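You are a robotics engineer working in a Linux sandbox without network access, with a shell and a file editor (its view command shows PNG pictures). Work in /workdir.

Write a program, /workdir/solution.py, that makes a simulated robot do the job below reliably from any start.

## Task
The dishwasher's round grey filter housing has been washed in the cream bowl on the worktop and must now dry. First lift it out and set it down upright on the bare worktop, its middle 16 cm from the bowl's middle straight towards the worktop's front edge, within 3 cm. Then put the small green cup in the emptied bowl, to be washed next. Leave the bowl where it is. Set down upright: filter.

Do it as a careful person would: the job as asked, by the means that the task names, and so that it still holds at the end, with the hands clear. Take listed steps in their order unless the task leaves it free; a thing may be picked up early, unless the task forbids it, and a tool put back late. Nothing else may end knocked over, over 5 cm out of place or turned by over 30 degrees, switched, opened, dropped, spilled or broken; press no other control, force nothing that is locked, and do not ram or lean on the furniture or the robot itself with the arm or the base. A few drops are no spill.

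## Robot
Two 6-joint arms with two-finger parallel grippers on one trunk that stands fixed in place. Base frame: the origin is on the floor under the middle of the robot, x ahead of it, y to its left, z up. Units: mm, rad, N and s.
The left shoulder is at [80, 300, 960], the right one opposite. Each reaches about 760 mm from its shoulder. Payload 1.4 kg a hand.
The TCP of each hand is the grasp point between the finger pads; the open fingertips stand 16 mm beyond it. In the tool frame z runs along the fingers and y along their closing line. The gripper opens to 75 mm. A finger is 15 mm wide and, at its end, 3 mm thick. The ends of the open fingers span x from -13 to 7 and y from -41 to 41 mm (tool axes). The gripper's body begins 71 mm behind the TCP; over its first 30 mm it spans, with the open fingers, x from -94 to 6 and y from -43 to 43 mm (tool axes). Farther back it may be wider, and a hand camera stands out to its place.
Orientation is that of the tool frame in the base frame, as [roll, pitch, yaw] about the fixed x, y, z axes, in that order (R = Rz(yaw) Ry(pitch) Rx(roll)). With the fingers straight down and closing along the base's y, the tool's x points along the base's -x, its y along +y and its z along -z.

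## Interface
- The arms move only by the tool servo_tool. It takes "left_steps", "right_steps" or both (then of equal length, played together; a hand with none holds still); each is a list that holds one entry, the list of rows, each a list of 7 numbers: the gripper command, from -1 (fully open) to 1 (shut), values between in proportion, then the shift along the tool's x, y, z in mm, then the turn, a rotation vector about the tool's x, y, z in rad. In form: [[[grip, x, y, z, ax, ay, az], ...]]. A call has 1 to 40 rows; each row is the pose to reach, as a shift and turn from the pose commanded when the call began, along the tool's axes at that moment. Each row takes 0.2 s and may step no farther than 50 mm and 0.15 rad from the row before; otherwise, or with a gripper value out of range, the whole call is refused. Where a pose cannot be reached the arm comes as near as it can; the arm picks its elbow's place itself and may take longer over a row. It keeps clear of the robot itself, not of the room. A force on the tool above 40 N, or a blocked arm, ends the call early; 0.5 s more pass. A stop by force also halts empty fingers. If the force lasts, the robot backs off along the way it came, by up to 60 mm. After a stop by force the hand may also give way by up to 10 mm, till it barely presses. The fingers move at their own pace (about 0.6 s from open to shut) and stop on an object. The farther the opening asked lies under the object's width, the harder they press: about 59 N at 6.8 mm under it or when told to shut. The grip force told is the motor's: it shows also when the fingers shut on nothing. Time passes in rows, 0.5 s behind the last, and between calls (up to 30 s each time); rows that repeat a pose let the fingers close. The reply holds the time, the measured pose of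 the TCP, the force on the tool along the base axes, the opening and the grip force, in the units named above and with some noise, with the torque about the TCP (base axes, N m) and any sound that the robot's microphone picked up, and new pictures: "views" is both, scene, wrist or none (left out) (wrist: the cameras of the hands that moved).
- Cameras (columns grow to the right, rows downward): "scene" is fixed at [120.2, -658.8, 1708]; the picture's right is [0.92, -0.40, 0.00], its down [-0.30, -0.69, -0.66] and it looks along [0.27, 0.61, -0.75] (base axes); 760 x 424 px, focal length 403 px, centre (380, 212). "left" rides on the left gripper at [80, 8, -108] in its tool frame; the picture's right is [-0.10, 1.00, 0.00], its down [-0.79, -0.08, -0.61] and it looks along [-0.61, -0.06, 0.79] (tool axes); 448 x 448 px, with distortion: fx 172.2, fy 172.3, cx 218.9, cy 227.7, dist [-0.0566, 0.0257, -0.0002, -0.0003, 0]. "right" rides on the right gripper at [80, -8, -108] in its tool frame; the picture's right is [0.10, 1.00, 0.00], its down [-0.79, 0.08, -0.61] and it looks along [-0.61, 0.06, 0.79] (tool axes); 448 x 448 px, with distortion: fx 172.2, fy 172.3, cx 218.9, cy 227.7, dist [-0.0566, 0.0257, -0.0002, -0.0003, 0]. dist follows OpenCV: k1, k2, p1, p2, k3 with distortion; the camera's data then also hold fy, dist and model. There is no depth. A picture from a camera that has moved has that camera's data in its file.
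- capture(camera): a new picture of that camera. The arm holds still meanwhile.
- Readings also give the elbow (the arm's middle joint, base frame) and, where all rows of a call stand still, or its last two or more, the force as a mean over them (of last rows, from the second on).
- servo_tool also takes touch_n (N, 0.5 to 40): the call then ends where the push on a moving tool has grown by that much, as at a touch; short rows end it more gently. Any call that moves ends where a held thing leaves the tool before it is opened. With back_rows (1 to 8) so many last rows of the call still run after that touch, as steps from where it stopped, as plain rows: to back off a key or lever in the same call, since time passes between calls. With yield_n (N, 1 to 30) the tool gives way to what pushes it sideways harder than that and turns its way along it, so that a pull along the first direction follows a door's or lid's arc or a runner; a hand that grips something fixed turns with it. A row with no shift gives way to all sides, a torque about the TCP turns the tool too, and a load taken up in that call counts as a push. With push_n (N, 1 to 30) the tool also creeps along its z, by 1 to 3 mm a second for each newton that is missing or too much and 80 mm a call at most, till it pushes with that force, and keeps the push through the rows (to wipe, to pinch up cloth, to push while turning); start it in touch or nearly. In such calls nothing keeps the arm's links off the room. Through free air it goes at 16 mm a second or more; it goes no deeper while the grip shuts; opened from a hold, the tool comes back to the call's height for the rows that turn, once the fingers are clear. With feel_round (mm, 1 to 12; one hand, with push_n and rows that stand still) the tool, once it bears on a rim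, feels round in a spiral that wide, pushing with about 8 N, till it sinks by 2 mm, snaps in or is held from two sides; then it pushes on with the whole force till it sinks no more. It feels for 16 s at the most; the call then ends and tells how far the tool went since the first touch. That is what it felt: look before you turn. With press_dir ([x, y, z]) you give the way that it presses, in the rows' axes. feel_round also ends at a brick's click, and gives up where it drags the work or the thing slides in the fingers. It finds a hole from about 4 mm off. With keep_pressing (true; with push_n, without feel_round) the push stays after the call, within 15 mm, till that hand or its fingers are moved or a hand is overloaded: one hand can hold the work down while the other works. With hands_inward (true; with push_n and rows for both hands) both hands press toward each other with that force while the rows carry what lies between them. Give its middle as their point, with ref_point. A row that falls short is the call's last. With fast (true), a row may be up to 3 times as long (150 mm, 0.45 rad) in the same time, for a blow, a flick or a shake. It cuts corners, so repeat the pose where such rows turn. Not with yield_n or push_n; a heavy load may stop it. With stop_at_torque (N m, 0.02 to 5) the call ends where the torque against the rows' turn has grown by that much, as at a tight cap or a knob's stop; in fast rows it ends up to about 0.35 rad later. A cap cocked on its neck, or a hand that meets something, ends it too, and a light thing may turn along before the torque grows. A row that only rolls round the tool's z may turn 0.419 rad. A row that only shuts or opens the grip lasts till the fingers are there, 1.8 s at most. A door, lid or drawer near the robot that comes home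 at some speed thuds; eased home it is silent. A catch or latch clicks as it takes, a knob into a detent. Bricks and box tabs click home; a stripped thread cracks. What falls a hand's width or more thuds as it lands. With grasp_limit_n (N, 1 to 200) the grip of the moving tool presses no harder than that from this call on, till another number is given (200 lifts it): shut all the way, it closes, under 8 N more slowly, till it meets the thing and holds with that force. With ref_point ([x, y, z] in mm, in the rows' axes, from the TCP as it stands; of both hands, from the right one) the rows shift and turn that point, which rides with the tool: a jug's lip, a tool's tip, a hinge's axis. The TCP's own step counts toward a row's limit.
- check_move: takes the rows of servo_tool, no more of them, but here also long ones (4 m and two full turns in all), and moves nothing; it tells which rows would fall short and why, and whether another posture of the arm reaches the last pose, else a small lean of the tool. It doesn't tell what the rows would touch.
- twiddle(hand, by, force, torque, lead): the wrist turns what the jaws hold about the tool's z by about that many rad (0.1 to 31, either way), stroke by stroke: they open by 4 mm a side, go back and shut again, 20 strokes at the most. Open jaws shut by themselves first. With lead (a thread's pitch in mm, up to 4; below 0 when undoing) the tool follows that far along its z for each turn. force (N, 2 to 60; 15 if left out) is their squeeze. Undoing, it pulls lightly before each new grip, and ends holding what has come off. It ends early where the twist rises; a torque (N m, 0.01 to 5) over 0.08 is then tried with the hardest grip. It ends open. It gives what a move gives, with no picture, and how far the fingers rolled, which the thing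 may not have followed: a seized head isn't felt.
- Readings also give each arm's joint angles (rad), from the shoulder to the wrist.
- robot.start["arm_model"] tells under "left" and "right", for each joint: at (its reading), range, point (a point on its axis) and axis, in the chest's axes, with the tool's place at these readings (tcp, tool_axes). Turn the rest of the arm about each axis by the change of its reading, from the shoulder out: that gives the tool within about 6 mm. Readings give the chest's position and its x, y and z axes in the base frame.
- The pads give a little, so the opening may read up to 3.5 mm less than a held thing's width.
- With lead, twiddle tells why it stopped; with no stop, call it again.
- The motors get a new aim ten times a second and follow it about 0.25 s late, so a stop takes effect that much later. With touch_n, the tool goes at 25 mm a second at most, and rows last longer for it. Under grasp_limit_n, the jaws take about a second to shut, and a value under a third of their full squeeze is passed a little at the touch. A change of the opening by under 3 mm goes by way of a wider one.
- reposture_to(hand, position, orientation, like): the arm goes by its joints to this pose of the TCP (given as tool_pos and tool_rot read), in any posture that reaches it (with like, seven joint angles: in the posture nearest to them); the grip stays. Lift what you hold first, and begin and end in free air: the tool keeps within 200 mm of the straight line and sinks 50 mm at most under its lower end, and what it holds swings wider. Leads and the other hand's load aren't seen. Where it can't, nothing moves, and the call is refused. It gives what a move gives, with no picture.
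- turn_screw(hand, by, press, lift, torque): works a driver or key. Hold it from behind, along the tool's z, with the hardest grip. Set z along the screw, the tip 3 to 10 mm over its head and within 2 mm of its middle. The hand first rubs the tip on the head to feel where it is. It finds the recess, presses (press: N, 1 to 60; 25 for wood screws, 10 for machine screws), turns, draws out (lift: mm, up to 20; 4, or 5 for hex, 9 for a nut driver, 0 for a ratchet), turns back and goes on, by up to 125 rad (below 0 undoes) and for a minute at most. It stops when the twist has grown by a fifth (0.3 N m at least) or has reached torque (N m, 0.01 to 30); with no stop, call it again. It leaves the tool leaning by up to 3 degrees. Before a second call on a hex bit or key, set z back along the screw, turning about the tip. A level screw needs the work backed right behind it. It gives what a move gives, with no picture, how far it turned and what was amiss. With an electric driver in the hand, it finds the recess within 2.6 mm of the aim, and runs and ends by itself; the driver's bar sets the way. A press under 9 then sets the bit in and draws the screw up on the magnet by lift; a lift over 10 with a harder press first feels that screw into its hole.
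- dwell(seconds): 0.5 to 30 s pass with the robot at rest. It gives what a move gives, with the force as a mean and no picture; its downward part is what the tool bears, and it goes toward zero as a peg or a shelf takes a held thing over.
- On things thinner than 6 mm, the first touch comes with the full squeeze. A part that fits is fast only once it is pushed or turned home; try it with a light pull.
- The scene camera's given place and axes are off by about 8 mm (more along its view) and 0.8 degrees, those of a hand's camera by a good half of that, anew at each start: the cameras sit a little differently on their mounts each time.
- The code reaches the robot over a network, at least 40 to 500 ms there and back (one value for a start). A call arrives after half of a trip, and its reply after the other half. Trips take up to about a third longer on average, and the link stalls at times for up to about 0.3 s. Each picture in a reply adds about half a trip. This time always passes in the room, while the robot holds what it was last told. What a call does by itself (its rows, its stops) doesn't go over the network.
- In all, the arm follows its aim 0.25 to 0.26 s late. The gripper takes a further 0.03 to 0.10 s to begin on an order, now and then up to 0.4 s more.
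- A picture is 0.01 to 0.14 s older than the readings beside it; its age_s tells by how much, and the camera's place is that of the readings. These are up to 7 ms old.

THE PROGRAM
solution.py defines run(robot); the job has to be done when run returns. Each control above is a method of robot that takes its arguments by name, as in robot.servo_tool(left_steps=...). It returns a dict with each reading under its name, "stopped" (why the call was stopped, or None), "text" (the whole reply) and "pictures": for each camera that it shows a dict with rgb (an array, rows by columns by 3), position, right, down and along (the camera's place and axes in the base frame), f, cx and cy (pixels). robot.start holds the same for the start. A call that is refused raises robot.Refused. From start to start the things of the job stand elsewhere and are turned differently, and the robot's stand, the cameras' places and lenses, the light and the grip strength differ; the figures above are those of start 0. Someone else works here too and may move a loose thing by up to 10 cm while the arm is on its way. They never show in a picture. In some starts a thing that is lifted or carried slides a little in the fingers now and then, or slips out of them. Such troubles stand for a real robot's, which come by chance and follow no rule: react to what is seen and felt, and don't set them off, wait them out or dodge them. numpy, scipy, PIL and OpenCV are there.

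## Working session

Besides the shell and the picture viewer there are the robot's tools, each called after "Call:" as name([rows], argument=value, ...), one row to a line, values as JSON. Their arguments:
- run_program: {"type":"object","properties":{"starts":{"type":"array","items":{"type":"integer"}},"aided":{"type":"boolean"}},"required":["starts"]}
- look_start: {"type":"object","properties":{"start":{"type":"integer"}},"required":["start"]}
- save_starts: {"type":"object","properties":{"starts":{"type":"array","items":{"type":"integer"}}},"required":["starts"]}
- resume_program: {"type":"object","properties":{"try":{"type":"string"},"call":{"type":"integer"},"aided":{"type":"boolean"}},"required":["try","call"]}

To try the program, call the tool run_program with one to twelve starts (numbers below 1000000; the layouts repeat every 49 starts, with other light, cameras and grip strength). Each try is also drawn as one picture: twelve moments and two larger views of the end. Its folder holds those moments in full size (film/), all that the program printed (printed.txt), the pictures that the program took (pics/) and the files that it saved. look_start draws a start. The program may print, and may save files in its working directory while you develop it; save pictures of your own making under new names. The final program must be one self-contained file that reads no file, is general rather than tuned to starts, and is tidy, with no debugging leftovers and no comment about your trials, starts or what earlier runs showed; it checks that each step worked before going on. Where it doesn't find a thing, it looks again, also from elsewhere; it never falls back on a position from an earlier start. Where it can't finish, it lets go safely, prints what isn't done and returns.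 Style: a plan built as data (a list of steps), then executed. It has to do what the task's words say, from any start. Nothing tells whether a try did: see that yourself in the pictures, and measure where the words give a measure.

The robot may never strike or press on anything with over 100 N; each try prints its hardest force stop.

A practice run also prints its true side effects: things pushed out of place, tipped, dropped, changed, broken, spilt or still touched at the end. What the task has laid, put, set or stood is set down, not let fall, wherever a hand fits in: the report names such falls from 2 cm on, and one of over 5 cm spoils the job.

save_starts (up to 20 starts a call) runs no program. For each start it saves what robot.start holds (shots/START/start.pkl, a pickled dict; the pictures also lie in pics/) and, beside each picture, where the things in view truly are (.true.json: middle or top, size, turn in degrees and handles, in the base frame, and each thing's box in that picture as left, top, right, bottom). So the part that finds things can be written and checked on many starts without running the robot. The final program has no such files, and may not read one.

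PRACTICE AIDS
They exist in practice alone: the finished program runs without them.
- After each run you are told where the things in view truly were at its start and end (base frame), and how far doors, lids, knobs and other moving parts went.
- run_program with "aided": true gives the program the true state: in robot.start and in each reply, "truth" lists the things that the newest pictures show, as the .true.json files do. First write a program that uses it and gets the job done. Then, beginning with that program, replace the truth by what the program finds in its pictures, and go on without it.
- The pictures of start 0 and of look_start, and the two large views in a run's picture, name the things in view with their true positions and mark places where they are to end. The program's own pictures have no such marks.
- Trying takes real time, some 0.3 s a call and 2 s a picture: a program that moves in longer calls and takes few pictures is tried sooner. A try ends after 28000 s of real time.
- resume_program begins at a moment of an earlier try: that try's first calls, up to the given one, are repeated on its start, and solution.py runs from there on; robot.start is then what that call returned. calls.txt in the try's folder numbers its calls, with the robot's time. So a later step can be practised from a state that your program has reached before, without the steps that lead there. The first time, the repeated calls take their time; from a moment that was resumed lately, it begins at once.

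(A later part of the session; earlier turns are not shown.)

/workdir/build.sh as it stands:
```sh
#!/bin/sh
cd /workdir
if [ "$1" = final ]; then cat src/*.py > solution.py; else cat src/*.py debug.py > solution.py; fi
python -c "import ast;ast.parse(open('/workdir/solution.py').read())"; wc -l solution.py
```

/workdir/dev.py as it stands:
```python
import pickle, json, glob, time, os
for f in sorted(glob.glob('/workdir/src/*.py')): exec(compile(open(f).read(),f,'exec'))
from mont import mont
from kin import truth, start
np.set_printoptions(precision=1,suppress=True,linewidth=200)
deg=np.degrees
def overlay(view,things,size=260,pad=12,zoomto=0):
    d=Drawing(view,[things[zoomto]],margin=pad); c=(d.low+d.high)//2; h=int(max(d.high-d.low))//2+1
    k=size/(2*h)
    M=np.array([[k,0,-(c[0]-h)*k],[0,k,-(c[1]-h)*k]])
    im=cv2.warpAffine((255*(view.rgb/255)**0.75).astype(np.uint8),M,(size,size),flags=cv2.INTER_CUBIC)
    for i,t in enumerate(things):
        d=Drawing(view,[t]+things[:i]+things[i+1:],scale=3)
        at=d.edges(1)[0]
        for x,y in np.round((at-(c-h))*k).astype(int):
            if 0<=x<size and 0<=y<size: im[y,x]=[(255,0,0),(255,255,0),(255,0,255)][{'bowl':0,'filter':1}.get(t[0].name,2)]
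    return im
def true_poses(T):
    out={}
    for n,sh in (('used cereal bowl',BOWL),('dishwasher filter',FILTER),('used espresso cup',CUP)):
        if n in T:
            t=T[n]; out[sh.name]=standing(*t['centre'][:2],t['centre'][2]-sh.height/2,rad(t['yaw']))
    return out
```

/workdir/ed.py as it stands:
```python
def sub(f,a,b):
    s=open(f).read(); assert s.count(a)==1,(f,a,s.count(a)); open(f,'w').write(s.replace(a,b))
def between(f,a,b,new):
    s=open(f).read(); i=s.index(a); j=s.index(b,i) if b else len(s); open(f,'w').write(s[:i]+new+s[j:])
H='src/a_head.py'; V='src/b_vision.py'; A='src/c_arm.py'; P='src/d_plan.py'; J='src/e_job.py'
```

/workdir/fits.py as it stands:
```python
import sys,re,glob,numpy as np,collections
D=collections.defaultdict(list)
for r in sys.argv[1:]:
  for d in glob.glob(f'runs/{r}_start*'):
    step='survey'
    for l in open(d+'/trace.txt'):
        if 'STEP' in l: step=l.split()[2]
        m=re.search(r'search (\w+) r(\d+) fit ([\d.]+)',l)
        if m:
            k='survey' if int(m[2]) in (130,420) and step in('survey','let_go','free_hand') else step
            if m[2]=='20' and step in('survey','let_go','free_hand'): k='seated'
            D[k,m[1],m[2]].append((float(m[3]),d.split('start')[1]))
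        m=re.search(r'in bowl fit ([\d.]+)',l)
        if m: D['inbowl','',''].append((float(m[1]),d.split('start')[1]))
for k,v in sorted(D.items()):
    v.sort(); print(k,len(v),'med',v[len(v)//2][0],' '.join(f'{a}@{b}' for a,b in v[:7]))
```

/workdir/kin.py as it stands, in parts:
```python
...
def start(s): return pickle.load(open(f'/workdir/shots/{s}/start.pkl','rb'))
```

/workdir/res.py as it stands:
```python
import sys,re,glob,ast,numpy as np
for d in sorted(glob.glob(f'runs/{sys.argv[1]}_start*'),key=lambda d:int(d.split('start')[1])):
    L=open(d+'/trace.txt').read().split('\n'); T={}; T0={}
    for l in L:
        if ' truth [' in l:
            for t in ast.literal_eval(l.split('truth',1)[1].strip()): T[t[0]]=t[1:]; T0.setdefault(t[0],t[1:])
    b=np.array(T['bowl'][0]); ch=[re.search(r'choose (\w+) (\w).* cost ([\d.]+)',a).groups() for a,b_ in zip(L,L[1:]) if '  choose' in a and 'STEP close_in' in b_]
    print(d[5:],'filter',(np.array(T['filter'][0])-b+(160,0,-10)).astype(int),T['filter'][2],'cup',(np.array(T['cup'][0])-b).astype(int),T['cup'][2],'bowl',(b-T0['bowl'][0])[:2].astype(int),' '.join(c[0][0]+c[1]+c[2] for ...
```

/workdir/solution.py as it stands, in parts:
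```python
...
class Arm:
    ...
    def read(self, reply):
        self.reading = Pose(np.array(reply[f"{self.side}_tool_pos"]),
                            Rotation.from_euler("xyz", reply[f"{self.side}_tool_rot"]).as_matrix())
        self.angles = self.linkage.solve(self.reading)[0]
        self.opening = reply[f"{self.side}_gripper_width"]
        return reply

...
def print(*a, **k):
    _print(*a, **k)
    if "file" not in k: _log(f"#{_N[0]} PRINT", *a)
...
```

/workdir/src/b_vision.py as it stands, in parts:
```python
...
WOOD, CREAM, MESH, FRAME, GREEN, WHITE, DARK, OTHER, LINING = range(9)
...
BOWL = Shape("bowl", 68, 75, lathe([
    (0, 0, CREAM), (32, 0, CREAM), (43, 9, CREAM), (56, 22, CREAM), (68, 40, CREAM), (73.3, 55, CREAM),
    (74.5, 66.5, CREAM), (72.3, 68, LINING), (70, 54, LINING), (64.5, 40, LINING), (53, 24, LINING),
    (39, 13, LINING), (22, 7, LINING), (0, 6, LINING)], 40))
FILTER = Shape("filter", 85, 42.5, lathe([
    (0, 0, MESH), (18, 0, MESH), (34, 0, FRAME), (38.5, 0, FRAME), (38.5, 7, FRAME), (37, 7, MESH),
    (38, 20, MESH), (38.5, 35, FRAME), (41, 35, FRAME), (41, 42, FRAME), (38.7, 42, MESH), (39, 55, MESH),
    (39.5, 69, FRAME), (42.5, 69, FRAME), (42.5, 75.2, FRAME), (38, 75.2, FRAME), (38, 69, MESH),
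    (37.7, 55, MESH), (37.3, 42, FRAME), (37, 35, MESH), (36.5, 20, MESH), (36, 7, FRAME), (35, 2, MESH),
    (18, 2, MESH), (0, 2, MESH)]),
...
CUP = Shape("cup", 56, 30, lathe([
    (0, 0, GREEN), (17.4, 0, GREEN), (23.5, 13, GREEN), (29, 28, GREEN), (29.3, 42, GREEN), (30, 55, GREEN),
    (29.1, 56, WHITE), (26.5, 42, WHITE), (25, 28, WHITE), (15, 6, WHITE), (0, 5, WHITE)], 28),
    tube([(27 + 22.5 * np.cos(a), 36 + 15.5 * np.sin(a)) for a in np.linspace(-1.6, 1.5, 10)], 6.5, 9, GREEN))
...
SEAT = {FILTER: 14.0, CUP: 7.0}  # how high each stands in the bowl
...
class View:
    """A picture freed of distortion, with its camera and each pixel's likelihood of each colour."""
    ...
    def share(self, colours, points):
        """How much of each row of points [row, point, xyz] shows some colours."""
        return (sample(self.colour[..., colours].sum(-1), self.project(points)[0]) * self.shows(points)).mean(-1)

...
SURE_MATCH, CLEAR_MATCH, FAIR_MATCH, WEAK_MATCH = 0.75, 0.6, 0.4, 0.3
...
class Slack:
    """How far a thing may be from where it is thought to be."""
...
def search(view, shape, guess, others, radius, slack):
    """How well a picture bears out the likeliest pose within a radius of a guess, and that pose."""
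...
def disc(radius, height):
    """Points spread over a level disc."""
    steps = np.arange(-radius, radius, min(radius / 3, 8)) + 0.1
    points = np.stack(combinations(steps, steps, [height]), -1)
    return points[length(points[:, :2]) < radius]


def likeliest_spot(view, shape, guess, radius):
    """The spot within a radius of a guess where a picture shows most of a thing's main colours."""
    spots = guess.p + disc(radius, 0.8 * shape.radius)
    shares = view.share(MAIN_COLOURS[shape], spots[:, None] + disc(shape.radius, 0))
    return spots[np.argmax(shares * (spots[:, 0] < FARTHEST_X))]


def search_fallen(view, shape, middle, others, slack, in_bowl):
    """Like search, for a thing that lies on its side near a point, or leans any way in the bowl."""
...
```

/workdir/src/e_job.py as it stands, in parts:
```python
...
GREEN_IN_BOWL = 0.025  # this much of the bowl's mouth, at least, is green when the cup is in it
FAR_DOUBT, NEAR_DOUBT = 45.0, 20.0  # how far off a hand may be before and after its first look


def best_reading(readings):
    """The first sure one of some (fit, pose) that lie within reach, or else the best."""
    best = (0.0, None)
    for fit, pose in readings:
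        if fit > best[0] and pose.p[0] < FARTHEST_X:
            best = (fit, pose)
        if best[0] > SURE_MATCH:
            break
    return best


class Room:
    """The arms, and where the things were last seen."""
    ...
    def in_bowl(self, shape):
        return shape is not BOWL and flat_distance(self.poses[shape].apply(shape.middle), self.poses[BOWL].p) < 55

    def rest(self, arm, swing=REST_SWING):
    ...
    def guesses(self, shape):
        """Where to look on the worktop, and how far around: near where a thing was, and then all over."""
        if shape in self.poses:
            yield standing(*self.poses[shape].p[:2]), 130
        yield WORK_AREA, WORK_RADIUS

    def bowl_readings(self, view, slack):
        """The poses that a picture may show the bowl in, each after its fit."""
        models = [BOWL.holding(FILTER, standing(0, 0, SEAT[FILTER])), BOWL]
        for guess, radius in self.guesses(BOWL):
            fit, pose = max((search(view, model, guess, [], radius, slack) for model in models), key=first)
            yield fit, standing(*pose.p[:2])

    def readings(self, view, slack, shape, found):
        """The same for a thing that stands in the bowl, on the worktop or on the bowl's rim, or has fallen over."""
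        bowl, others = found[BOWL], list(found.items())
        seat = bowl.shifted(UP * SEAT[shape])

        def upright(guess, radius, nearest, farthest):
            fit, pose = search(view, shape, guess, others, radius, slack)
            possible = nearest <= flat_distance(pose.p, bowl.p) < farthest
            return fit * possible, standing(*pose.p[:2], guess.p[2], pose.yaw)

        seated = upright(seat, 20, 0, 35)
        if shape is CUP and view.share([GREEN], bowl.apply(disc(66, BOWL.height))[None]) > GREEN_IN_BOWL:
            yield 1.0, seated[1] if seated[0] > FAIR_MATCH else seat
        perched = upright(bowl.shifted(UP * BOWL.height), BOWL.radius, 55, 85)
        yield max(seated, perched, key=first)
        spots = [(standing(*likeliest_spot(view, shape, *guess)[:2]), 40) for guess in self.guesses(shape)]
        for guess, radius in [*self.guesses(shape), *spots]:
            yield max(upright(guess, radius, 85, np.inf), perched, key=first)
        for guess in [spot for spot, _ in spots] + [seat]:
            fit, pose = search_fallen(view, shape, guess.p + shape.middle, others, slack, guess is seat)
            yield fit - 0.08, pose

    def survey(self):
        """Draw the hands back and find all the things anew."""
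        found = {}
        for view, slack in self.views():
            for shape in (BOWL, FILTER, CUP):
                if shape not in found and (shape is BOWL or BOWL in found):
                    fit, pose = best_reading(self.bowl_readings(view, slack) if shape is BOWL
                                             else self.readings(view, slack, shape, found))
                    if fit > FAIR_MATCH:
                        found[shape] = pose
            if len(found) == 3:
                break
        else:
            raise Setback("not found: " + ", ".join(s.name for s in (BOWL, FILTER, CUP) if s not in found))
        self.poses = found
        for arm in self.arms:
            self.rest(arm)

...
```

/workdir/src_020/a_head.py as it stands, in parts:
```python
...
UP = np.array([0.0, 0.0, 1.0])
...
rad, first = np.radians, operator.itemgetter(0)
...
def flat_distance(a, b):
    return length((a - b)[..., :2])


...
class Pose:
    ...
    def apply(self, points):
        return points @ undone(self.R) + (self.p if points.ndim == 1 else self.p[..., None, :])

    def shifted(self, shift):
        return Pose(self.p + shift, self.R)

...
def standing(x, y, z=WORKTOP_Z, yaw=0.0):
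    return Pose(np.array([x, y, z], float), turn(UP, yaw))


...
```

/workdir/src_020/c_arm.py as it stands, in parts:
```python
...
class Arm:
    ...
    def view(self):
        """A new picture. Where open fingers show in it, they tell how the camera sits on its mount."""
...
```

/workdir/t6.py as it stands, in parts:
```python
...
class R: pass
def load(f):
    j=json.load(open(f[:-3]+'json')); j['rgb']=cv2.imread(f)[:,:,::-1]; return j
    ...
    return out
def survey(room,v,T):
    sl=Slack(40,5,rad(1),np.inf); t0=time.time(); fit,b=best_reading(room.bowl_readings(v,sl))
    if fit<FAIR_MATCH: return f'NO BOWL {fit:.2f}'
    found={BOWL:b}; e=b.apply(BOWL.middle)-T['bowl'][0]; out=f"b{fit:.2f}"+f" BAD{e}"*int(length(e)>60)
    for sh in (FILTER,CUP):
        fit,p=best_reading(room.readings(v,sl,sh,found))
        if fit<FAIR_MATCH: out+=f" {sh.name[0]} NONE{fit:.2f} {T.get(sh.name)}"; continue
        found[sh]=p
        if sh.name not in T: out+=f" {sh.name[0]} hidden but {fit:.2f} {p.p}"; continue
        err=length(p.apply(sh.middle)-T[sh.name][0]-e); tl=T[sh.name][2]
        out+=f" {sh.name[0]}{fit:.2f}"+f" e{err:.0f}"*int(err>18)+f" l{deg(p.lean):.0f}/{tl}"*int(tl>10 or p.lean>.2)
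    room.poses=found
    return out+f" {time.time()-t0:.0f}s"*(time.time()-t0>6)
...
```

```bash
cd /workdir; cat > e6.py <<'EOF'
from ed import *
between(J,'''        """The same for a thing that stands''','    def survey','''        """The same for a thing in the bowl, on its rim, or standing or lying on the worktop.

        How a thing lies in the bowl is left for a hand's camera to tell.
        """
        bowl, others = found[BOWL], list(found.items())
        seat = bowl.shifted(UP * SEAT[shape])

        def upright(guess, radius, nearest, farthest):
            fit, pose = search(view, shape, guess, others, radius, slack)
            possible = nearest <= flat_distance(pose.p, bowl.p) < farthest
            return fit * possible, standing(*pose.p[:2], guess.p[2], pose.yaw)

        def fallen(guess):
            fit, pose = search_fallen(view, shape, guess.p + shape.middle, others, slack, in_bowl=guess is seat)
            return fit - 0.08, pose

        seated = upright(seat, 20, 0, 35)
        in_bowl = seated[1] if seated[0] > FAIR_MATCH else seat
        if shape is CUP and view.share([GREEN], bowl.apply(disc(66, BOWL.height))[None]) > GREEN_IN_BOWL:
            yield 1.0, in_bowl
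        perched = upright(bowl.shifted(UP * BOWL.height), BOWL.radius, 55, 85)
        yield max(seated, perched, key=first)
        spots = [standing(*likeliest_spot(view, shape, *guess)[:2]) for guess in self.guesses(shape)]
        for guess, radius in [*self.guesses(shape), *zip(spots, itertools.repeat(40))]:
            yield upright(guess, radius, 85, np.inf)
        yield from map(fallen, spots)
        yield fallen(seat)[0], in_bowl

''')
EOF
python e6.py; export OMP_NUM_THREADS=1 OPENBLAS_NUM_THREADS=1; timeout 570 python t6.py $(seq 0 39) $(seq 49 88) | tr ';' '\n' | grep -e NO -e ' e[0-9]' -e ' l[0-9]' -e BAD -e '0\.[0-5]' | tr '\n' ';'; echo; timeout 400 python t6.py runs/019_start{0,3,19} runs/023_start{13,3,1}; ./build.sh
```

```text
 7 b0.71 f0.58 c0.89 8s; 14 b0.97 f0.91 c NONE0.20 ([478.0, -234.0, 938.0], 0, 0); 16 b0.88 f0.78 c0.87 e19; 29 b0.94 f0.87 c NONE0.22 ([501.0, -205.0, 938.0], 0, 0); 64 b0.87 f0.56 c0.87 6s;
019_start0 #3 b0.78 f0.86 c0.84 | #29 b0.56 f0.87 c0.89 | #68 b0.72 f NONE0.22 ([367.0, -76.0, 44.0], 101.0, 0) c0.88 7s
019_start3 #3 b0.79 f0.80 c0.88 | #30 b0.62 f0.87 c0.87 | #57 b0.93 f0.87 l86/87 c0.87 | #93 b0.92 f1.00 c0.87 | #131 b0.83 f0.99 c1.00
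019_start19 #3 b0.90 f0.90 c0.65 | #30 b0.93 f0.77 e19 l84/79 c0.67 10s
023_start13 #3 b0.91 f0.95 c0.91 | #30 b1.00 f0.79 l88/88 c0.92 | #81 b1.00 f1.00 c0.91 | #119 b1.00 f0.98 c1.00
023_start3 #3 b0.80 f0.79 c0.86 | #29 b0.71 f0.74 l0/75 c0.87 10s
023_start1 #3 b0.99 f0.89 c0.89 | #25 b0.99 f0.78 c0.86 | #61 b0.98 f1.00 c0.88 | #98 b1.00 f1.00 c1.00
1407 solution.py
```

```bash
cd /workdir; cat > e7.py <<'EOF'
from ed import *
sub(J,'''        def fallen(guess):
            fit, pose = search_fallen(view, shape, guess.p + shape.middle, others, slack, in_bowl=guess is seat)
            return fit - 0.08, pose

''','')
sub(J,'''        yield from map(fallen, spots)
        yield fallen(seat)[0], in_bowl
''','''        for guess in [*spots, seat]:
            fit, pose = search_fallen(view, shape, guess.p + shape.middle, others, slack, guess is seat)
            yield fit - 0.08, in_bowl if is_inside(shape, pose, bowl) else pose
''')
sub(J,'''        return shape is not BOWL and flat_distance(self.poses[shape].apply(shape.middle), self.poses[BOWL].p) < 55
''','''        return shape is not BOWL and is_inside(shape, self.poses[shape], self.poses[BOWL])
''')
sub(J,'''def best_reading(''','''def is_inside(shape, pose, bowl):
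    return flat_distance(pose.apply(shape.middle), bowl.p) < 55


def best_reading(''')
sub(J,'''                    if fit > FAIR_MATCH:
                        found[shape] = pose''','''                    if fit > LEAST_FIT[shape]:
                        found[shape] = pose''')
sub(J,'''FAR_DOUBT, NEAR_DOUBT =''','''LEAST_FIT = {BOWL: FAIR_MATCH, FILTER: FAIR_MATCH + 0.1, CUP: FAIR_MATCH}  # the robot's links are grey too
FAR_DOUBT, NEAR_DOUBT =''')
EOF
python e7.py; export OMP_NUM_THREADS=1 OPENBLAS_NUM_THREADS=1; timeout 400 python t6.py runs/019_start{3,19} runs/023_start{13,3} 7 64 23; ./build.sh
```

```text
019_start3 #3 b0.79 f0.80 c0.88 | #30 b0.62 f0.87 c0.87 | #57 b0.93 f0.87 l86/87 c0.87 7s | #93 b0.92 f1.00 c0.87 | #131 b0.83 f0.99 c1.00
019_start19 #3 b0.90 f0.90 c0.65 | #30 b0.93 f0.77 e18 l0/79 c0.67 11s
023_start13 #3 b0.91 f0.95 c0.91 | #30 b1.00 f0.79 l88/88 c0.92 | #81 b1.00 f1.00 c0.91 | #119 b1.00 f0.98 c1.00
023_start3 #3 b0.80 f0.79 c0.86 | #29 b0.71 f0.74 l0/75 c0.87 10s
7 b0.71 f0.58 c0.89 9s; 64 b0.87 f0.56 c0.87 9s; 23 b0.80 f0.61 c0.84 7s; 1409 solution.py
```

Call:
run_program(starts=[1,6,13,35,37,38,12,14,16,9,11,20], aided=true)

```text
start 1: the program ran to its end; ended at 132 s after 76 calls; force stops 0; side effects: none; picture: runs/024_start1/film.png
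truly, at the start (base frame, mm): dishwasher filter middle [546.0, 150.0, 968.0], turned -90.0 degrees; kitchen unit worktop top [689.0, 283.0, 910.0], turned -90.0 degrees; used espresso cup middle [533.0, -144.0, 938.0], turned 172.0 degrees; used cereal bowl middle [546.0, 150.0, 944.0], turned -90.0 degrees; dishwasher start button middle [349.0, -270.0, 828.0], slid to -0.0 (shut 0.0, open 3.0); dishwasher power button middle [349.0, 60.0, 828.0], slid to -0.0 (shut 0.0, open 3.0); dishwasher program button middle [349.0, -150.0, 828.0], slid to -0.0 (shut 0.0, open 3.0); tall beer glass middle [685.0, -440.0, 1032.0], turned -90.0 degrees
truly, at the end (base frame, mm): dishwasher filter middle [390.0, 154.0, 954.0], turned -101.0 degrees; kitchen unit worktop top [689.0, 283.0, 910.0], turned -90.0 degrees; used espresso cup middle [537.0, 163.0, 946.0], turned 159.0 degrees; used cereal bowl middle [546.0, 150.0, 944.0], turned -90.0 degrees; dishwasher start button middle [349.0, -270.0, 828.0], slid to -0.0 (shut 0.0, open 3.0); used mug middle [500.0, 752.0, 957.0], turned -90.0 degrees
truly, parts that move: dishwasher start button slides from 0 (shut) to 3 (open) mm: -0 at the start, -0 to -0 on the way, -0 at the end; dishwasher power button slides from 0 (shut) to 3 (open) mm: -0 at the start, -0 to -0 on the way, -0 at the end; dishwasher program button slides from 0 (shut) to 3 (open) mm: -0 at the start, -0 to -0 on the way, -0 at the end
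Done.

start 6: the program ran to its end; ended at 129 s after 82 calls; force stops 0; side effects: none; picture: runs/024_start6/film.png
truly, at the start (base frame, mm): dishwasher filter middle [670.0, 142.0, 968.0], turned -90.0 degrees; kitchen unit worktop top [739.0, 333.0, 910.0], turned -90.0 degrees; used espresso cup middle [604.0, -41.0, 938.0], turned -177.0 degrees; used cereal bowl middle [670.0, 142.0, 944.0], turned -90.0 degrees; dishwasher start button middle [399.0, -220.0, 828.0], slid to -0.0 (shut 0.0, open 3.0); dishwasher power button middle [399.0, 110.0, 828.0], slid to -0.0 (shut 0.0, open 3.0); dishwasher program button middle [399.0, -100.0, 828.0], slid to -0.0 (shut 0.0, open 3.0); used teaspoon middle [715.0, -160.0, 917.0], turned -82.0 degrees; kitchen unit cupboard door middle [429.0, -502.0, 510.0], turned to 0.0 degrees (shut 0.0, open 94.0)
truly, at the end (base frame, mm): dishwasher filter middle [514.0, 139.0, 954.0], turned -87.0 degrees; kitchen unit worktop top [739.0, 333.0, 910.0], turned -90.0 degrees; used espresso cup middle [663.0, 139.0, 946.0], turned 167.0 degrees; used cereal bowl middle [670.0, 142.0, 944.0], turned -90.0 degrees; dishwasher start button middle [399.0, -220.0, 828.0], slid to -0.0 (shut 0.0, open 3.0)
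truly, parts that move: dishwasher start button slides from 0 (shut) to 3 (open) mm: -0 at the start, -0 to -0 on the way, -0 at the end; dishwasher power button slides from 0 (shut) to 3 (open) mm: -0 at the start, -0 to -0 on the way, -0 at the end; dishwasher program button slides from 0 (shut) to 3 (open) mm: -0 at the start, -0 to -0 on the way, -0 at the end; kitchen unit cupboard door turns from 0 (shut) to 94 (open) degrees: 0 at the start, 0 to 0 on the way, 0 at the end
Done.

start 13: the program ran to its end; ended at 156 s after 80 calls; force stops 0; side effects: none; picture: runs/024_start13/film.png
truly, at the start (base frame, mm): dishwasher filter middle [632.0, 200.0, 968.0], turned -90.0 degrees; kitchen unit worktop top [739.0, 333.0, 910.0], turned -90.0 degrees; used espresso cup middle [446.0, -168.0, 938.0], turned -147.0 degrees; used cereal bowl middle [632.0, 200.0, 944.0], turned -90.0 degrees; dishwasher power button middle [399.0, 110.0, 828.0], slid to -0.0 (shut 0.0, open 3.0); dishwasher program button middle [399.0, -100.0, 828.0], slid to -0.0 (shut 0.0, open 3.0); used teaspoon middle [715.0, -160.0, 917.0], turned -82.0 degrees; kitchen unit cupboard door middle [429.0, -502.0, 510.0], turned to 0.0 degrees (shut 0.0, open 94.0)
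truly, at the end (base frame, mm): dishwasher filter middle [476.0, 196.0, 954.0], turned -101.0 degrees; kitchen unit worktop top [739.0, 333.0, 910.0], turned -90.0 degrees; used espresso cup middle [621.0, 203.0, 946.0], turned -164.0 degrees; used cereal bowl middle [632.0, 200.0, 944.0], turned -90.0 degrees; dishwasher start button middle [399.0, -220.0, 828.0], slid to -0.0 (shut 0.0, open 3.0)
truly, parts that move: dishwasher power button slides from 0 (shut) to 3 (open) mm: -0 at the start, -0 to -0 on the way, -0 at the end; dishwasher program button slides from 0 (shut) to 3 (open) mm: -0 at the start, -0 to -0 on the way, -0 at the end; kitchen unit cupboard door turns from 0 (shut) to 94 (open) degrees: 0 at the start, 0 to 0 on the way, 0 at the end; dishwasher start button slides from 0 (shut) to 3 (open) mm: -0 at the start, -0 to -0 on the way, -0 at the end
Done.

start 35: the program ran to its end; ended at 150 s after 78 calls; force stops 0; side effects: none; picture: runs/024_start35/film.png
truly, at the start (base frame, mm): dishwasher filter middle [652.0, 150.0, 968.0], turned -90.0 degrees; used espresso cup middle [448.0, -92.0, 938.0], turned -13.0 degrees; used cereal bowl middle [652.0, 150.0, 944.0], turned -90.0 degrees; dishwasher start button middle [349.0, -270.0, 828.0], slid to -0.0 (shut 0.0, open 3.0); dishwasher power button middle [349.0, 60.0, 828.0], slid to -0.0 (shut 0.0, open 3.0); dishwasher program button middle [349.0, -150.0, 828.0], slid to -0.0 (shut 0.0, open 3.0); tall beer glass middle [685.0, -440.0, 1032.0], turned -90.0 degrees
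truly, at the end (base frame, mm): dishwasher filter middle [496.0, 145.0, 954.0], turned -85.0 degrees; kitchen unit worktop top [689.0, 283.0, 910.0], turned -90.0 degrees; used espresso cup middle [665.0, 145.0, 946.0], turned -4.0 degrees; used cereal bowl middle [652.0, 150.0, 944.0], turned -90.0 degrees; dishwasher start button middle [349.0, -270.0, 828.0], slid to -0.0 (shut 0.0, open 3.0); used mug middle [500.0, 752.0, 957.0], turned -90.0 degrees; tall beer glass middle [685.0, -440.0, 1032.0], turned -90.0 degrees
truly, parts that move: dishwasher start button slides from 0 (shut) to 3 (open) mm: -0 at the start, -0 to -0 on the way, -0 at the end; dishwasher power button slides from 0 (shut) to 3 (open) mm: -0 at the start, -0 to -0 on the way, -0 at the end; dishwasher program button slides from 0 (shut) to 3 (open) mm: -0 at the start, -0 to -0 on the way, -0 at the end
Done.

start 37: the program ran to its end; ended at 145 s after 82 calls; force stops 0; side effects: none; picture: runs/024_start37/film.png
truly, at the start (base frame, mm): dishwasher filter middle [683.0, 150.0, 968.0], turned -90.0 degrees; kitchen unit worktop top [689.0, 283.0, 910.0], turned -90.0 degrees; used espresso cup middle [463.0, -163.0, 938.0], turned -71.0 degrees; used cereal bowl middle [683.0, 150.0, 944.0], turned -90.0 degrees; dishwasher start button middle [349.0, -270.0, 828.0], slid to -0.0 (shut 0.0, open 3.0); dishwasher power button middle [349.0, 60.0, 828.0], slid to -0.0 (shut 0.0, open 3.0); dishwasher program button middle [349.0, -150.0, 828.0], slid to -0.0 (shut 0.0, open 3.0); tall beer glass middle [685.0, -440.0, 1032.0], turned -90.0 degrees
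truly, at the end (base frame, mm): dishwasher filter middle [525.0, 146.0, 954.0], turned -89.0 degrees; used espresso cup middle [691.0, 138.0, 946.0], turned -57.0 degrees; used cereal bowl middle [683.0, 150.0, 944.0], turned -90.0 degrees; dishwasher start button middle [349.0, -270.0, 828.0], slid to -0.0 (shut 0.0, open 3.0); used mug middle [500.0, 752.0, 957.0], turned -90.0 degrees; tall beer glass middle [685.0, -440.0, 1032.0], turned -90.0 degrees
truly, parts that move: dishwasher start button slides from 0 (shut) to 3 (open) mm: -0 at the start, -0 to -0 on the way, -0 at the end; dishwasher power button slides from 0 (shut) to 3 (open) mm: -0 at the start, -0 to -0 on the way, -0 at the end; dishwasher program button slides from 0 (shut) to 3 (open) mm: -0 at the start, -0 to -0 on the way, -0 at the end
Done.

start 38: the program ran to its end; ended at 152 s after 83 calls; force stops 0; side effects: none; picture: runs/024_start38/film.png
truly, at the start (base frame, mm): dishwasher filter middle [670.0, 138.0, 968.0], turned -90.0 degrees; kitchen unit worktop top [739.0, 333.0, 910.0], turned -90.0 degrees; used espresso cup middle [490.0, -162.0, 938.0], turned -133.0 degrees; used cereal bowl middle [670.0, 138.0, 944.0], turned -90.0 degrees; dishwasher power button middle [399.0, 110.0, 828.0], slid to -0.0 (shut 0.0, open 3.0); dishwasher program button middle [399.0, -100.0, 828.0], slid to -0.0 (shut 0.0, open 3.0); used teaspoon middle [715.0, -160.0, 917.0], turned -82.0 degrees; kitchen unit cupboard door middle [429.0, -502.0, 510.0], turned to 0.0 degrees (shut 0.0, open 94.0)
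truly, at the end (base frame, mm): dishwasher filter middle [514.0, 134.0, 954.0], turned -88.0 degrees; kitchen unit worktop top [739.0, 333.0, 910.0], turned -90.0 degrees; used espresso cup middle [680.0, 124.0, 946.0], turned -83.0 degrees; used cereal bowl middle [670.0, 138.0, 944.0], turned -90.0 degrees
truly, parts that move: dishwasher power button slides from 0 (shut) to 3 (open) mm: -0 at the start, -0 to -0 on the way, -0 at the end; dishwasher program button slides from 0 (shut) to 3 (open) mm: -0 at the start, -0 to -0 on the way, -0 at the end; kitchen unit cupboard door turns from 0 (shut) to 94 (open) degrees: 0 at the start, 0 to 0 on the way, 0 at the end
Done.

start 12: the program ran to its end; ended at 254 s after 142 calls; force stops 0; side effects: none; picture: runs/024_start12/film.png
truly, at the start (base frame, mm): dishwasher filter middle [620.0, 51.0, 968.0], turned -90.0 degrees; kitchen unit worktop top [689.0, 233.0, 910.0], turned -90.0 degrees; used espresso cup middle [420.0, -289.0, 938.0], turned 159.0 degrees; used cereal bowl middle [620.0, 51.0, 944.0], turned -90.0 degrees; dishwasher start button middle [349.0, -320.0, 828.0], slid to -0.0 (shut 0.0, open 3.0); dishwasher program button middle [349.0, -200.0, 828.0], slid to -0.0 (shut 0.0, open 3.0); dishwasher power button middle [349.0, 10.0, 828.0], slid to -0.0 (shut 0.0, open 3.0)
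truly, at the end (base frame, mm): dishwasher filter middle [461.0, 47.0, 954.0], turned -98.0 degrees; kitchen unit worktop top [689.0, 233.0, 910.0], turned -90.0 degrees; used espresso cup middle [617.0, 45.0, 946.0], turned 179.0 degrees; used cereal bowl middle [620.0, 51.0, 944.0], turned -90.0 degrees; dishwasher start button middle [349.0, -320.0, 828.0], slid to -0.0 (shut 0.0, open 3.0)
truly, parts that move: dishwasher start button slides from 0 (shut) to 3 (open) mm: -0 at the start, -0 to -0 on the way, -0 at the end; dishwasher program button slides from 0 (shut) to 3 (open) mm: -0 at the start, -0 to -0 on the way, -0 at the end; dishwasher power button slides from 0 (shut) to 3 (open) mm: -0 at the start, -0 to -0 on the way, -0 at the end
Setback: the right arm stopped short: stopped in row 11 (right hand): the held thing left the tool; the commanded pose is now the measured one
Done.

start 14: the program ran to its end; ended at 200 s after 119 calls; force stops 0; side effects: none; picture: runs/024_start14/film.png
truly, at the start (base frame, mm): dishwasher filter middle [683.0, 150.0, 968.0], turned -90.0 degrees; kitchen unit worktop top [689.0, 283.0, 910.0], turned -90.0 degrees; used espresso cup middle [478.0, -234.0, 938.0], turned 47.0 degrees; used cereal bowl middle [683.0, 150.0, 944.0], turned -90.0 degrees; dishwasher power button middle [349.0, 60.0, 828.0], slid to -0.0 (shut 0.0, open 3.0); dishwasher start button middle [349.0, -270.0, 828.0], slid to -0.0 (shut 0.0, open 3.0); dishwasher program button middle [349.0, -150.0, 828.0], slid to -0.0 (shut 0.0, open 3.0)
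truly, at the end (base frame, mm): dishwasher filter middle [520.0, 149.0, 954.0], turned -89.0 degrees; used espresso cup middle [704.0, 150.0, 946.0], turned 12.0 degrees; used cereal bowl middle [683.0, 150.0, 944.0], turned -90.0 degrees; dishwasher start button middle [349.0, -270.0, 828.0], slid to -0.0 (shut 0.0, open 3.0); used mug middle [500.0, 752.0, 957.0], turned -90.0 degrees
truly, parts that move: dishwasher power button slides from 0 (shut) to 3 (open) mm: -0 at the start, -0 to -0 on the way, -0 at the end; dishwasher start button slides from 0 (shut) to 3 (open) mm: -0 at the start, -0 to -0 on the way, -0 at the end; dishwasher program button slides from 0 (shut) to 3 (open) mm: -0 at the start, -0 to -0 on the way, -0 at the end
Done.

start 16: the program ran to its end; ended at 234 s after 148 calls; force stops 0; side effects: none; picture: runs/024_start16/film.png
truly, at the start (base frame, mm): dishwasher filter middle [620.0, 90.0, 968.0], turned -90.0 degrees; kitchen unit worktop top [689.0, 283.0, 910.0], turned -90.0 degrees; used espresso cup middle [512.0, -320.0, 938.0], turned -168.0 degrees; used cereal bowl middle [620.0, 90.0, 944.0], turned -90.0 degrees; dishwasher start button middle [349.0, -270.0, 828.0], slid to -0.0 (shut 0.0, open 3.0); dishwasher power button middle [349.0, 60.0, 828.0], slid to -0.0 (shut 0.0, open 3.0); dishwasher program button middle [349.0, -150.0, 828.0], slid to -0.0 (shut 0.0, open 3.0)
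truly, at the end (base frame, mm): dishwasher filter middle [464.0, 87.0, 954.0], turned -106.0 degrees; kitchen unit worktop top [689.0, 283.0, 910.0], turned -90.0 degrees; used espresso cup middle [609.0, 84.0, 946.0], turned -172.0 degrees; used cereal bowl middle [620.0, 90.0, 944.0], turned -90.0 degrees; dishwasher start button middle [349.0, -270.0, 828.0], slid to -0.0 (shut 0.0, open 3.0); used mug middle [500.0, 752.0, 957.0], turned -90.0 degrees
truly, parts that move: dishwasher start button slides from 0 (shut) to 3 (open) mm: -0 at the start, -0 to -0 on the way, -0 at the end; dishwasher power button slides from 0 (shut) to 3 (open) mm: -0 at the start, -0 to -0 on the way, -0 at the end; dishwasher program button slides from 0 (shut) to 3 (open) mm: -0 at the start, -0 to -0 on the way, -0 at the end
Setback: the left arm stopped short: stopped in row 9 (left hand): the held thing left the tool; the commanded pose is now the measured one
Done.

start 9: the program ran to its end; ended at 227 s after 129 calls; force stops 0; side effects: none; picture: runs/024_start9/film.png
truly, at the start (base frame, mm): dishwasher filter middle [699.0, 250.0, 968.0], turned -90.0 degrees; kitchen unit worktop top [689.0, 383.0, 910.0], turned -90.0 degrees; used espresso cup middle [491.0, -46.0, 938.0], turned 170.0 degrees; used cereal bowl middle [699.0, 250.0, 944.0], turned -90.0 degrees; dishwasher power button middle [349.0, 160.0, 828.0], slid to -0.0 (shut 0.0, open 3.0); dishwasher start button middle [349.0, -170.0, 828.0], slid to -0.0 (shut 0.0, open 3.0); dishwasher program button middle [349.0, -50.0, 828.0], slid to -0.0 (shut 0.0, open 3.0)
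truly, at the end (base frame, mm): dishwasher filter middle [543.0, 247.0, 954.0], turned -88.0 degrees; used espresso cup middle [698.0, 243.0, 946.0], turned 179.0 degrees; used cereal bowl middle [699.0, 250.0, 944.0], turned -90.0 degrees
truly, parts that move: dishwasher power button slides from 0 (shut) to 3 (open) mm: -0 at the start, -0 to -0 on the way, -0 at the end; dishwasher start button slides from 0 (shut) to 3 (open) mm: -0 at the start, -0 to -0 on the way, -0 at the end; dishwasher program button slides from 0 (shut) to 3 (open) mm: -0 at the start, -0 to -0 on the way, -0 at the end
Setback: the left arm stopped short: stopped in row 10 (left hand): the held thing left the tool; the commanded pose is now the measured one
Setback: the left arm stopped short: stopped in row 10 (left hand): the held thing left the tool; the commanded pose is now the measured one
Done.

start 11: the program ran to its end; ended at 166 s after 83 calls; force stops 0; side effects: none; picture: runs/024_start11/film.png
truly, at the start (base frame, mm): dishwasher filter middle [620.0, 142.0, 968.0], turned -90.0 degrees; kitchen unit worktop top [689.0, 233.0, 910.0], turned -90.0 degrees; used espresso cup middle [374.0, -180.0, 938.0], turned 32.0 degrees; used cereal bowl middle [620.0, 142.0, 944.0], turned -90.0 degrees; dishwasher start button middle [349.0, -320.0, 828.0], slid to -0.0 (shut 0.0, open 3.0); dishwasher program button middle [349.0, -200.0, 828.0], slid to -0.0 (shut 0.0, open 3.0); dishwasher power button middle [349.0, 10.0, 828.0], slid to -0.0 (shut 0.0, open 3.0)
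truly, at the end (base frame, mm): dishwasher filter middle [462.0, 139.0, 954.0], turned -91.0 degrees; kitchen unit worktop top [689.0, 233.0, 910.0], turned -90.0 degrees; used espresso cup middle [637.0, 147.0, 946.0], turned 20.0 degrees; used cereal bowl middle [620.0, 142.0, 944.0], turned -90.0 degrees; dishwasher start button middle [349.0, -320.0, 828.0], slid to -0.0 (shut 0.0, open 3.0); dishwasher program button middle [349.0, -200.0, 828.0], slid to -0.0 (shut 0.0, open 3.0)
truly, parts that move: dishwasher start button slides from 0 (shut) to 3 (open) mm: -0 at the start, -0 to -0 on the way, -0 at the end; dishwasher program button slides from 0 (shut) to 3 (open) mm: -0 at the start, -0 to -0 on the way, -0 at the end; dishwasher power button slides from 0 (shut) to 3 (open) mm: -0 at the start, -0 to -0 on the way, -0 at the end
Done.

start 20: the program ran to its end; ended at 144 s after 81 calls; force stops 0; side effects: none; picture: runs/024_start20/film.png
truly, at the start (base frame, mm): dishwasher filter middle [670.0, 163.0, 968.0], turned -90.0 degrees; kitchen unit worktop top [739.0, 233.0, 910.0], turned -90.0 degrees; used espresso cup middle [530.0, -95.0, 938.0], turned 166.0 degrees; used cereal bowl middle [670.0, 163.0, 944.0], turned -90.0 degrees; dishwasher start button middle [399.0, -320.0, 828.0], slid to -0.0 (shut 0.0, open 3.0); dishwasher power button middle [399.0, 10.0, 828.0], slid to -0.0 (shut 0.0, open 3.0); used teaspoon middle [715.0, -260.0, 917.0], turned -82.0 degrees; cutlery drawer middle [651.0, 504.0, 751.0], slid to 0.0 (shut 0.0, open 420.0)
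truly, at the end (base frame, mm): dishwasher filter middle [517.0, 160.0, 954.0], turned -90.0 degrees; kitchen unit worktop top [739.0, 233.0, 910.0], turned -90.0 degrees; used espresso cup middle [669.0, 162.0, 946.0], turned 168.0 degrees; used cereal bowl middle [670.0, 163.0, 944.0], turned -90.0 degrees; dishwasher start button middle [399.0, -320.0, 828.0], slid to -0.0 (shut 0.0, open 3.0); dishwasher program button middle [399.0, -200.0, 828.0], slid to -0.0 (shut 0.0, open 3.0)
truly, parts that move: dishwasher start button slides from 0 (shut) to 3 (open) mm: -0 at the start, -0 to -0 on the way, -0 at the end; dishwasher power button slides from 0 (shut) to 3 (open) mm: -0 at the start, -0 to -0 on the way, -0 at the end; cutlery drawer slides from 0 (shut) to 420 (open) mm: 0 at the start, 0 to 0 on the way, 0 at the end; dishwasher program button slides from 0 (shut) to 3 (open) mm: -0 at the start, -0 to -0 on the way, -0 at the end
Done.
```

View /workdir/runs/024_start9/film.png

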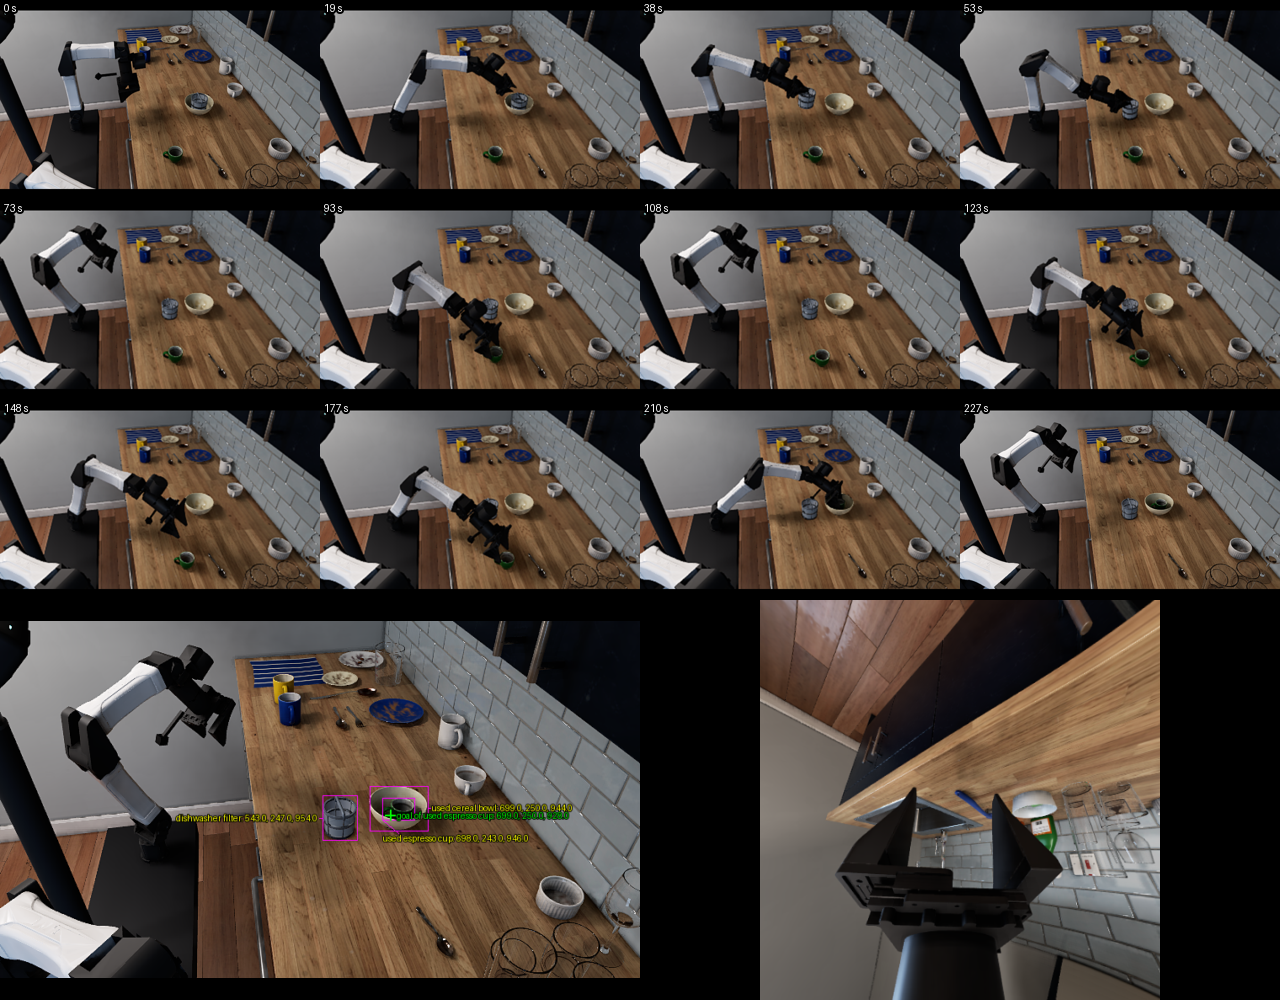

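```bash
cd /workdir; python res.py 024; ./build.sh final; awk 'length>120{print FILENAME": "FNR": "length}' src/*.py; python -m pyflakes solution.py 2>&1 | head; python - <<'EOF'
import ast,re,collections
s=open('/workdir/solution.py').read(); t=ast.parse(s)
names=[n.name for n in ast.walk(t) if isinstance(n,(ast.FunctionDef,ast.ClassDef))]+[x.id for n in t.body if isinstance(n,ast.Assign) for g in n.targets for x in ast.walk(g) if isinstance(x,ast.Name)]
print([n for n in names if len(re.findall(r'\b'+n+r'\b',s))<2])
EOF
python fits.py 024
```

```text
024_start1 filter [4 4 0] 0 cup [-9 13  2] 0 bowl [0 0] fl0.06 cl0.49
024_start6 filter [ 4 -3  0] 0 cup [-7 -3  2] 0 bowl [0 0] fl0.13 cl0.77
024_start9 filter [ 4 -3  0] 0 cup [-1 -7  2] 0 bowl [0 0] fl0.32 cl1.67 cl1.72 cl1.69
024_start11 filter [ 2 -3  0] 0 cup [17  5  2] 0 bowl [0 0] fl0.08 cl0.56
024_start12 filter [ 1 -4  0] 0 cup [-3 -6  2] 0 bowl [0 0] fl0.12 cr1.00 cr1.00 cl0.52
024_start13 filter [ 4 -4  0] 0 cup [-11   3   2] 0 bowl [0 0] fl0.07 cl0.73
024_start14 filter [-3 -1  0] 0 cup [21  0  2] 0 bowl [0 0] fl0.34 cr1.50 cl1.41
024_start16 filter [ 4 -3  0] 0 cup [-11  -6   2] 0 bowl [0 0] fl0.09 cl0.43 cl0.47
024_start20 filter [ 7 -3  0] 0 cup [-1 -1  2] 0 bowl [0 0] fl0.20 cl0.94
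024_start35 filter [ 4 -5  0] 0 cup [13 -5  2] 0 bowl [0 0] fl0.23 cl0.86
024_start37 filter [ 2 -4  0] 0 cup [  8 -12   2] 0 bowl [0 0] fl0.16 cl0.90
024_start38 filter [ 4 -4  0] 0 cup [ 10 -14   2] 0 bowl [0 0] fl0.15 cl1.46
1319 solution.py
src/b_vision.py: 75: 122
src/d_plan.py: 62: 121
src/d_plan.py: 133: 121
python3.13: No module named pyflakes
['run', '__matmul__', '__getitem__']
('bring', 'bowl', '130') 3 med 0.52 0.4@1 0.52@38 0.55@20
('bring', 'bowl', '45') 12 med 0.64 0.55@20 0.55@38 0.57@1 0.61@14 0.63@13 0.64@11 0.64@35
('close_in', 'bowl', '130') 1 med 0.55 0.55@20
('close_in', 'bowl', '20') 24 med 0.77 0.56@20 0.6@20 0.71@38 0.73@11 0.73@13 0.74@12 0.75@35
('close_in', 'cup', '20') 43 med 0.81 0.66@6 0.71@14 0.71@6 0.73@1 0.73@38 0.73@9 0.74@37
('free_hand', 'cup', '75') 4 med 0.0 0.0@12 0.0@16 0.0@9 0.0@9
('free_hand', 'filter', '75') 4 med 0.03 0.01@12 0.03@9 0.03@9 0.1@16
('inbowl', '', '') 36 med 0.76 0.61@20 0.66@20 0.67@11 0.69@12 0.69@38 0.7@12 0.7@20
('let_go', 'cup', '40') 17 med 0.6 0.0@14 0.0@35 0.0@37 0.0@6 0.0@9 0.22@1 0.56@13
('let_go', 'cup', '75') 15 med 0.0 0.0@1 0.0@11 0.0@12 0.0@12 0.0@13 0.0@14 0.0@14
('let_go', 'filter', '40') 12 med 0.88 0.72@35 0.78@20 0.82@11 0.83@14 0.85@38 0.87@6 0.88@12
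('let_go', 'filter', '75') 27 med 0.05 0.01@11 0.01@12 0.01@12 0.01@20 0.01@20 0.01@37 0.02@13
('look_from_above', 'bowl', '130') 1 med 0.5 0.5@20
('look_from_above', 'bowl', '45') 12 med 0.76 0.5@20 0.65@13 0.67@38 0.7@12 0.75@11 0.75@37 0.76@14
('look_from_above', 'cup', '45') 20 med 0.85 0.73@38 0.81@1 0.81@20 0.82@12 0.82@6 0.82@9 0.83@14
('seated', 'cup', '20') 43 med 0.0 0.0@1 0.0@1 0.0@11 0.0@11 0.0@12 0.0@12 0.0@12
('seated', 'filter', '20') 43 med 0.06 0.0@13 0.01@11 0.01@12 0.01@12 0.01@12 0.01@20 0.01@37
('survey', 'bowl', '130') 62 med 0.75 0.56@20 0.61@20 0.63@16 0.63@16 0.64@16 0.64@16 0.65@11
('survey', 'bowl', '420') 24 med 0.92 0.22@20 0.75@20 0.79@9 0.8@16 0.82@14 0.84@16 0.85@6
('survey', 'cup', '130') 19 med 0.87 0.7@14 0.78@16 0.8@16 0.81@35 0.83@12 0.85@37 0.86@16
('survey', 'cup', '40') 1 med 0.45 0.45@14
('survey', 'cup', '420') 13 med 0.87 0.43@14 0.69@14 0.8@35 0.84@37 0.87@12 0.87@16 0.87@6
('survey', 'cup', '75') 12 med 0.0 0.0@1 0.0@11 0.0@12 0.0@13 0.0@14 0.0@16 0.0@20
('survey', 'filter', '130') 31 med 1.0 0.95@16 0.96@16 0.96@37 0.96@9 0.97@14 0.97@37 0.97@6
('survey', 'filter', '75') 12 med 0.69 0.52@11 0.52@20 0.63@37 0.66@35 0.67@6 0.68@16 0.69@1
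```

```bash
cd /workdir; cat > t16.py <<'EOF'
from t6 import *
def both(room,v):
    sl=Slack(40,5,rad(1),np.inf); fit,b=best_reading(room.bowl_readings(v,sl)); o=[(BOWL,b)]
    a=search(v,FILTER,b.shifted(UP*14),o,20,sl); p=search(v,FILTER,b.shifted(UP*68),o,75,sl)
    return round(p[0]-a[0],2),round(a[0],2),int(flat_distance(a[1].p,b.p)),int(flat_distance(p[1].p,b.p))
def one(s):
    r=R(); r.start=start(s); return (*both(Room(r),View(r.start['pictures']['scene'])),s)
if __name__=='__main__':
    with Pool(2) as P: res=P.map(one,[*range(40),*range(49,89)])
    print([x for x in sorted(res,reverse=True)[:8]]); print([x for x in sorted(res,reverse=True) if 55<=x[3]<85][:8])
    for d in ('019_start0','019_start3'):
        r=R(); r.start=start(0); f=sorted(glob.glob(f'runs/{d}/pics/*scene.png'))[2]; print(f,both(Room(r),View(load(f))))
EOF
export OMP_NUM_THREADS=1 OPENBLAS_NUM_THREADS=1; timeout 575 python t16.py
```

```text
[(0.03, 0.9, 2, 30, 8), (-0.0, 0.83, 2, 38, 78), (-0.02, 1.0, 1, 43, 25), (-0.03, 0.9, 0, 44, 65), (-0.03, 0.78, 0, 61, 16), (-0.04, 0.61, 1, 32, 23), (-0.06, 0.87, 1, 72, 29), (-0.07, 0.82, 1, 63, 60)]
[(-0.03, 0.78, 0, 61, 16), (-0.06, 0.87, 1, 72, 29), (-0.07, 0.82, 1, 63, 60), (-0.09, 0.89, 0, 57, 72), (-0.1, 0.87, 1, 73, 9), (-0.11, 0.91, 2, 76, 34), (-0.11, 0.91, 0, 74, 14), (-0.11, 0.88, 0, 60, 0)]
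runs/019_start0/pics/036_scene.png (0.46, 0.44, 7, 67)
runs/019_start3/pics/039_scene.png (0.23, 0.66, 20, 65)
```

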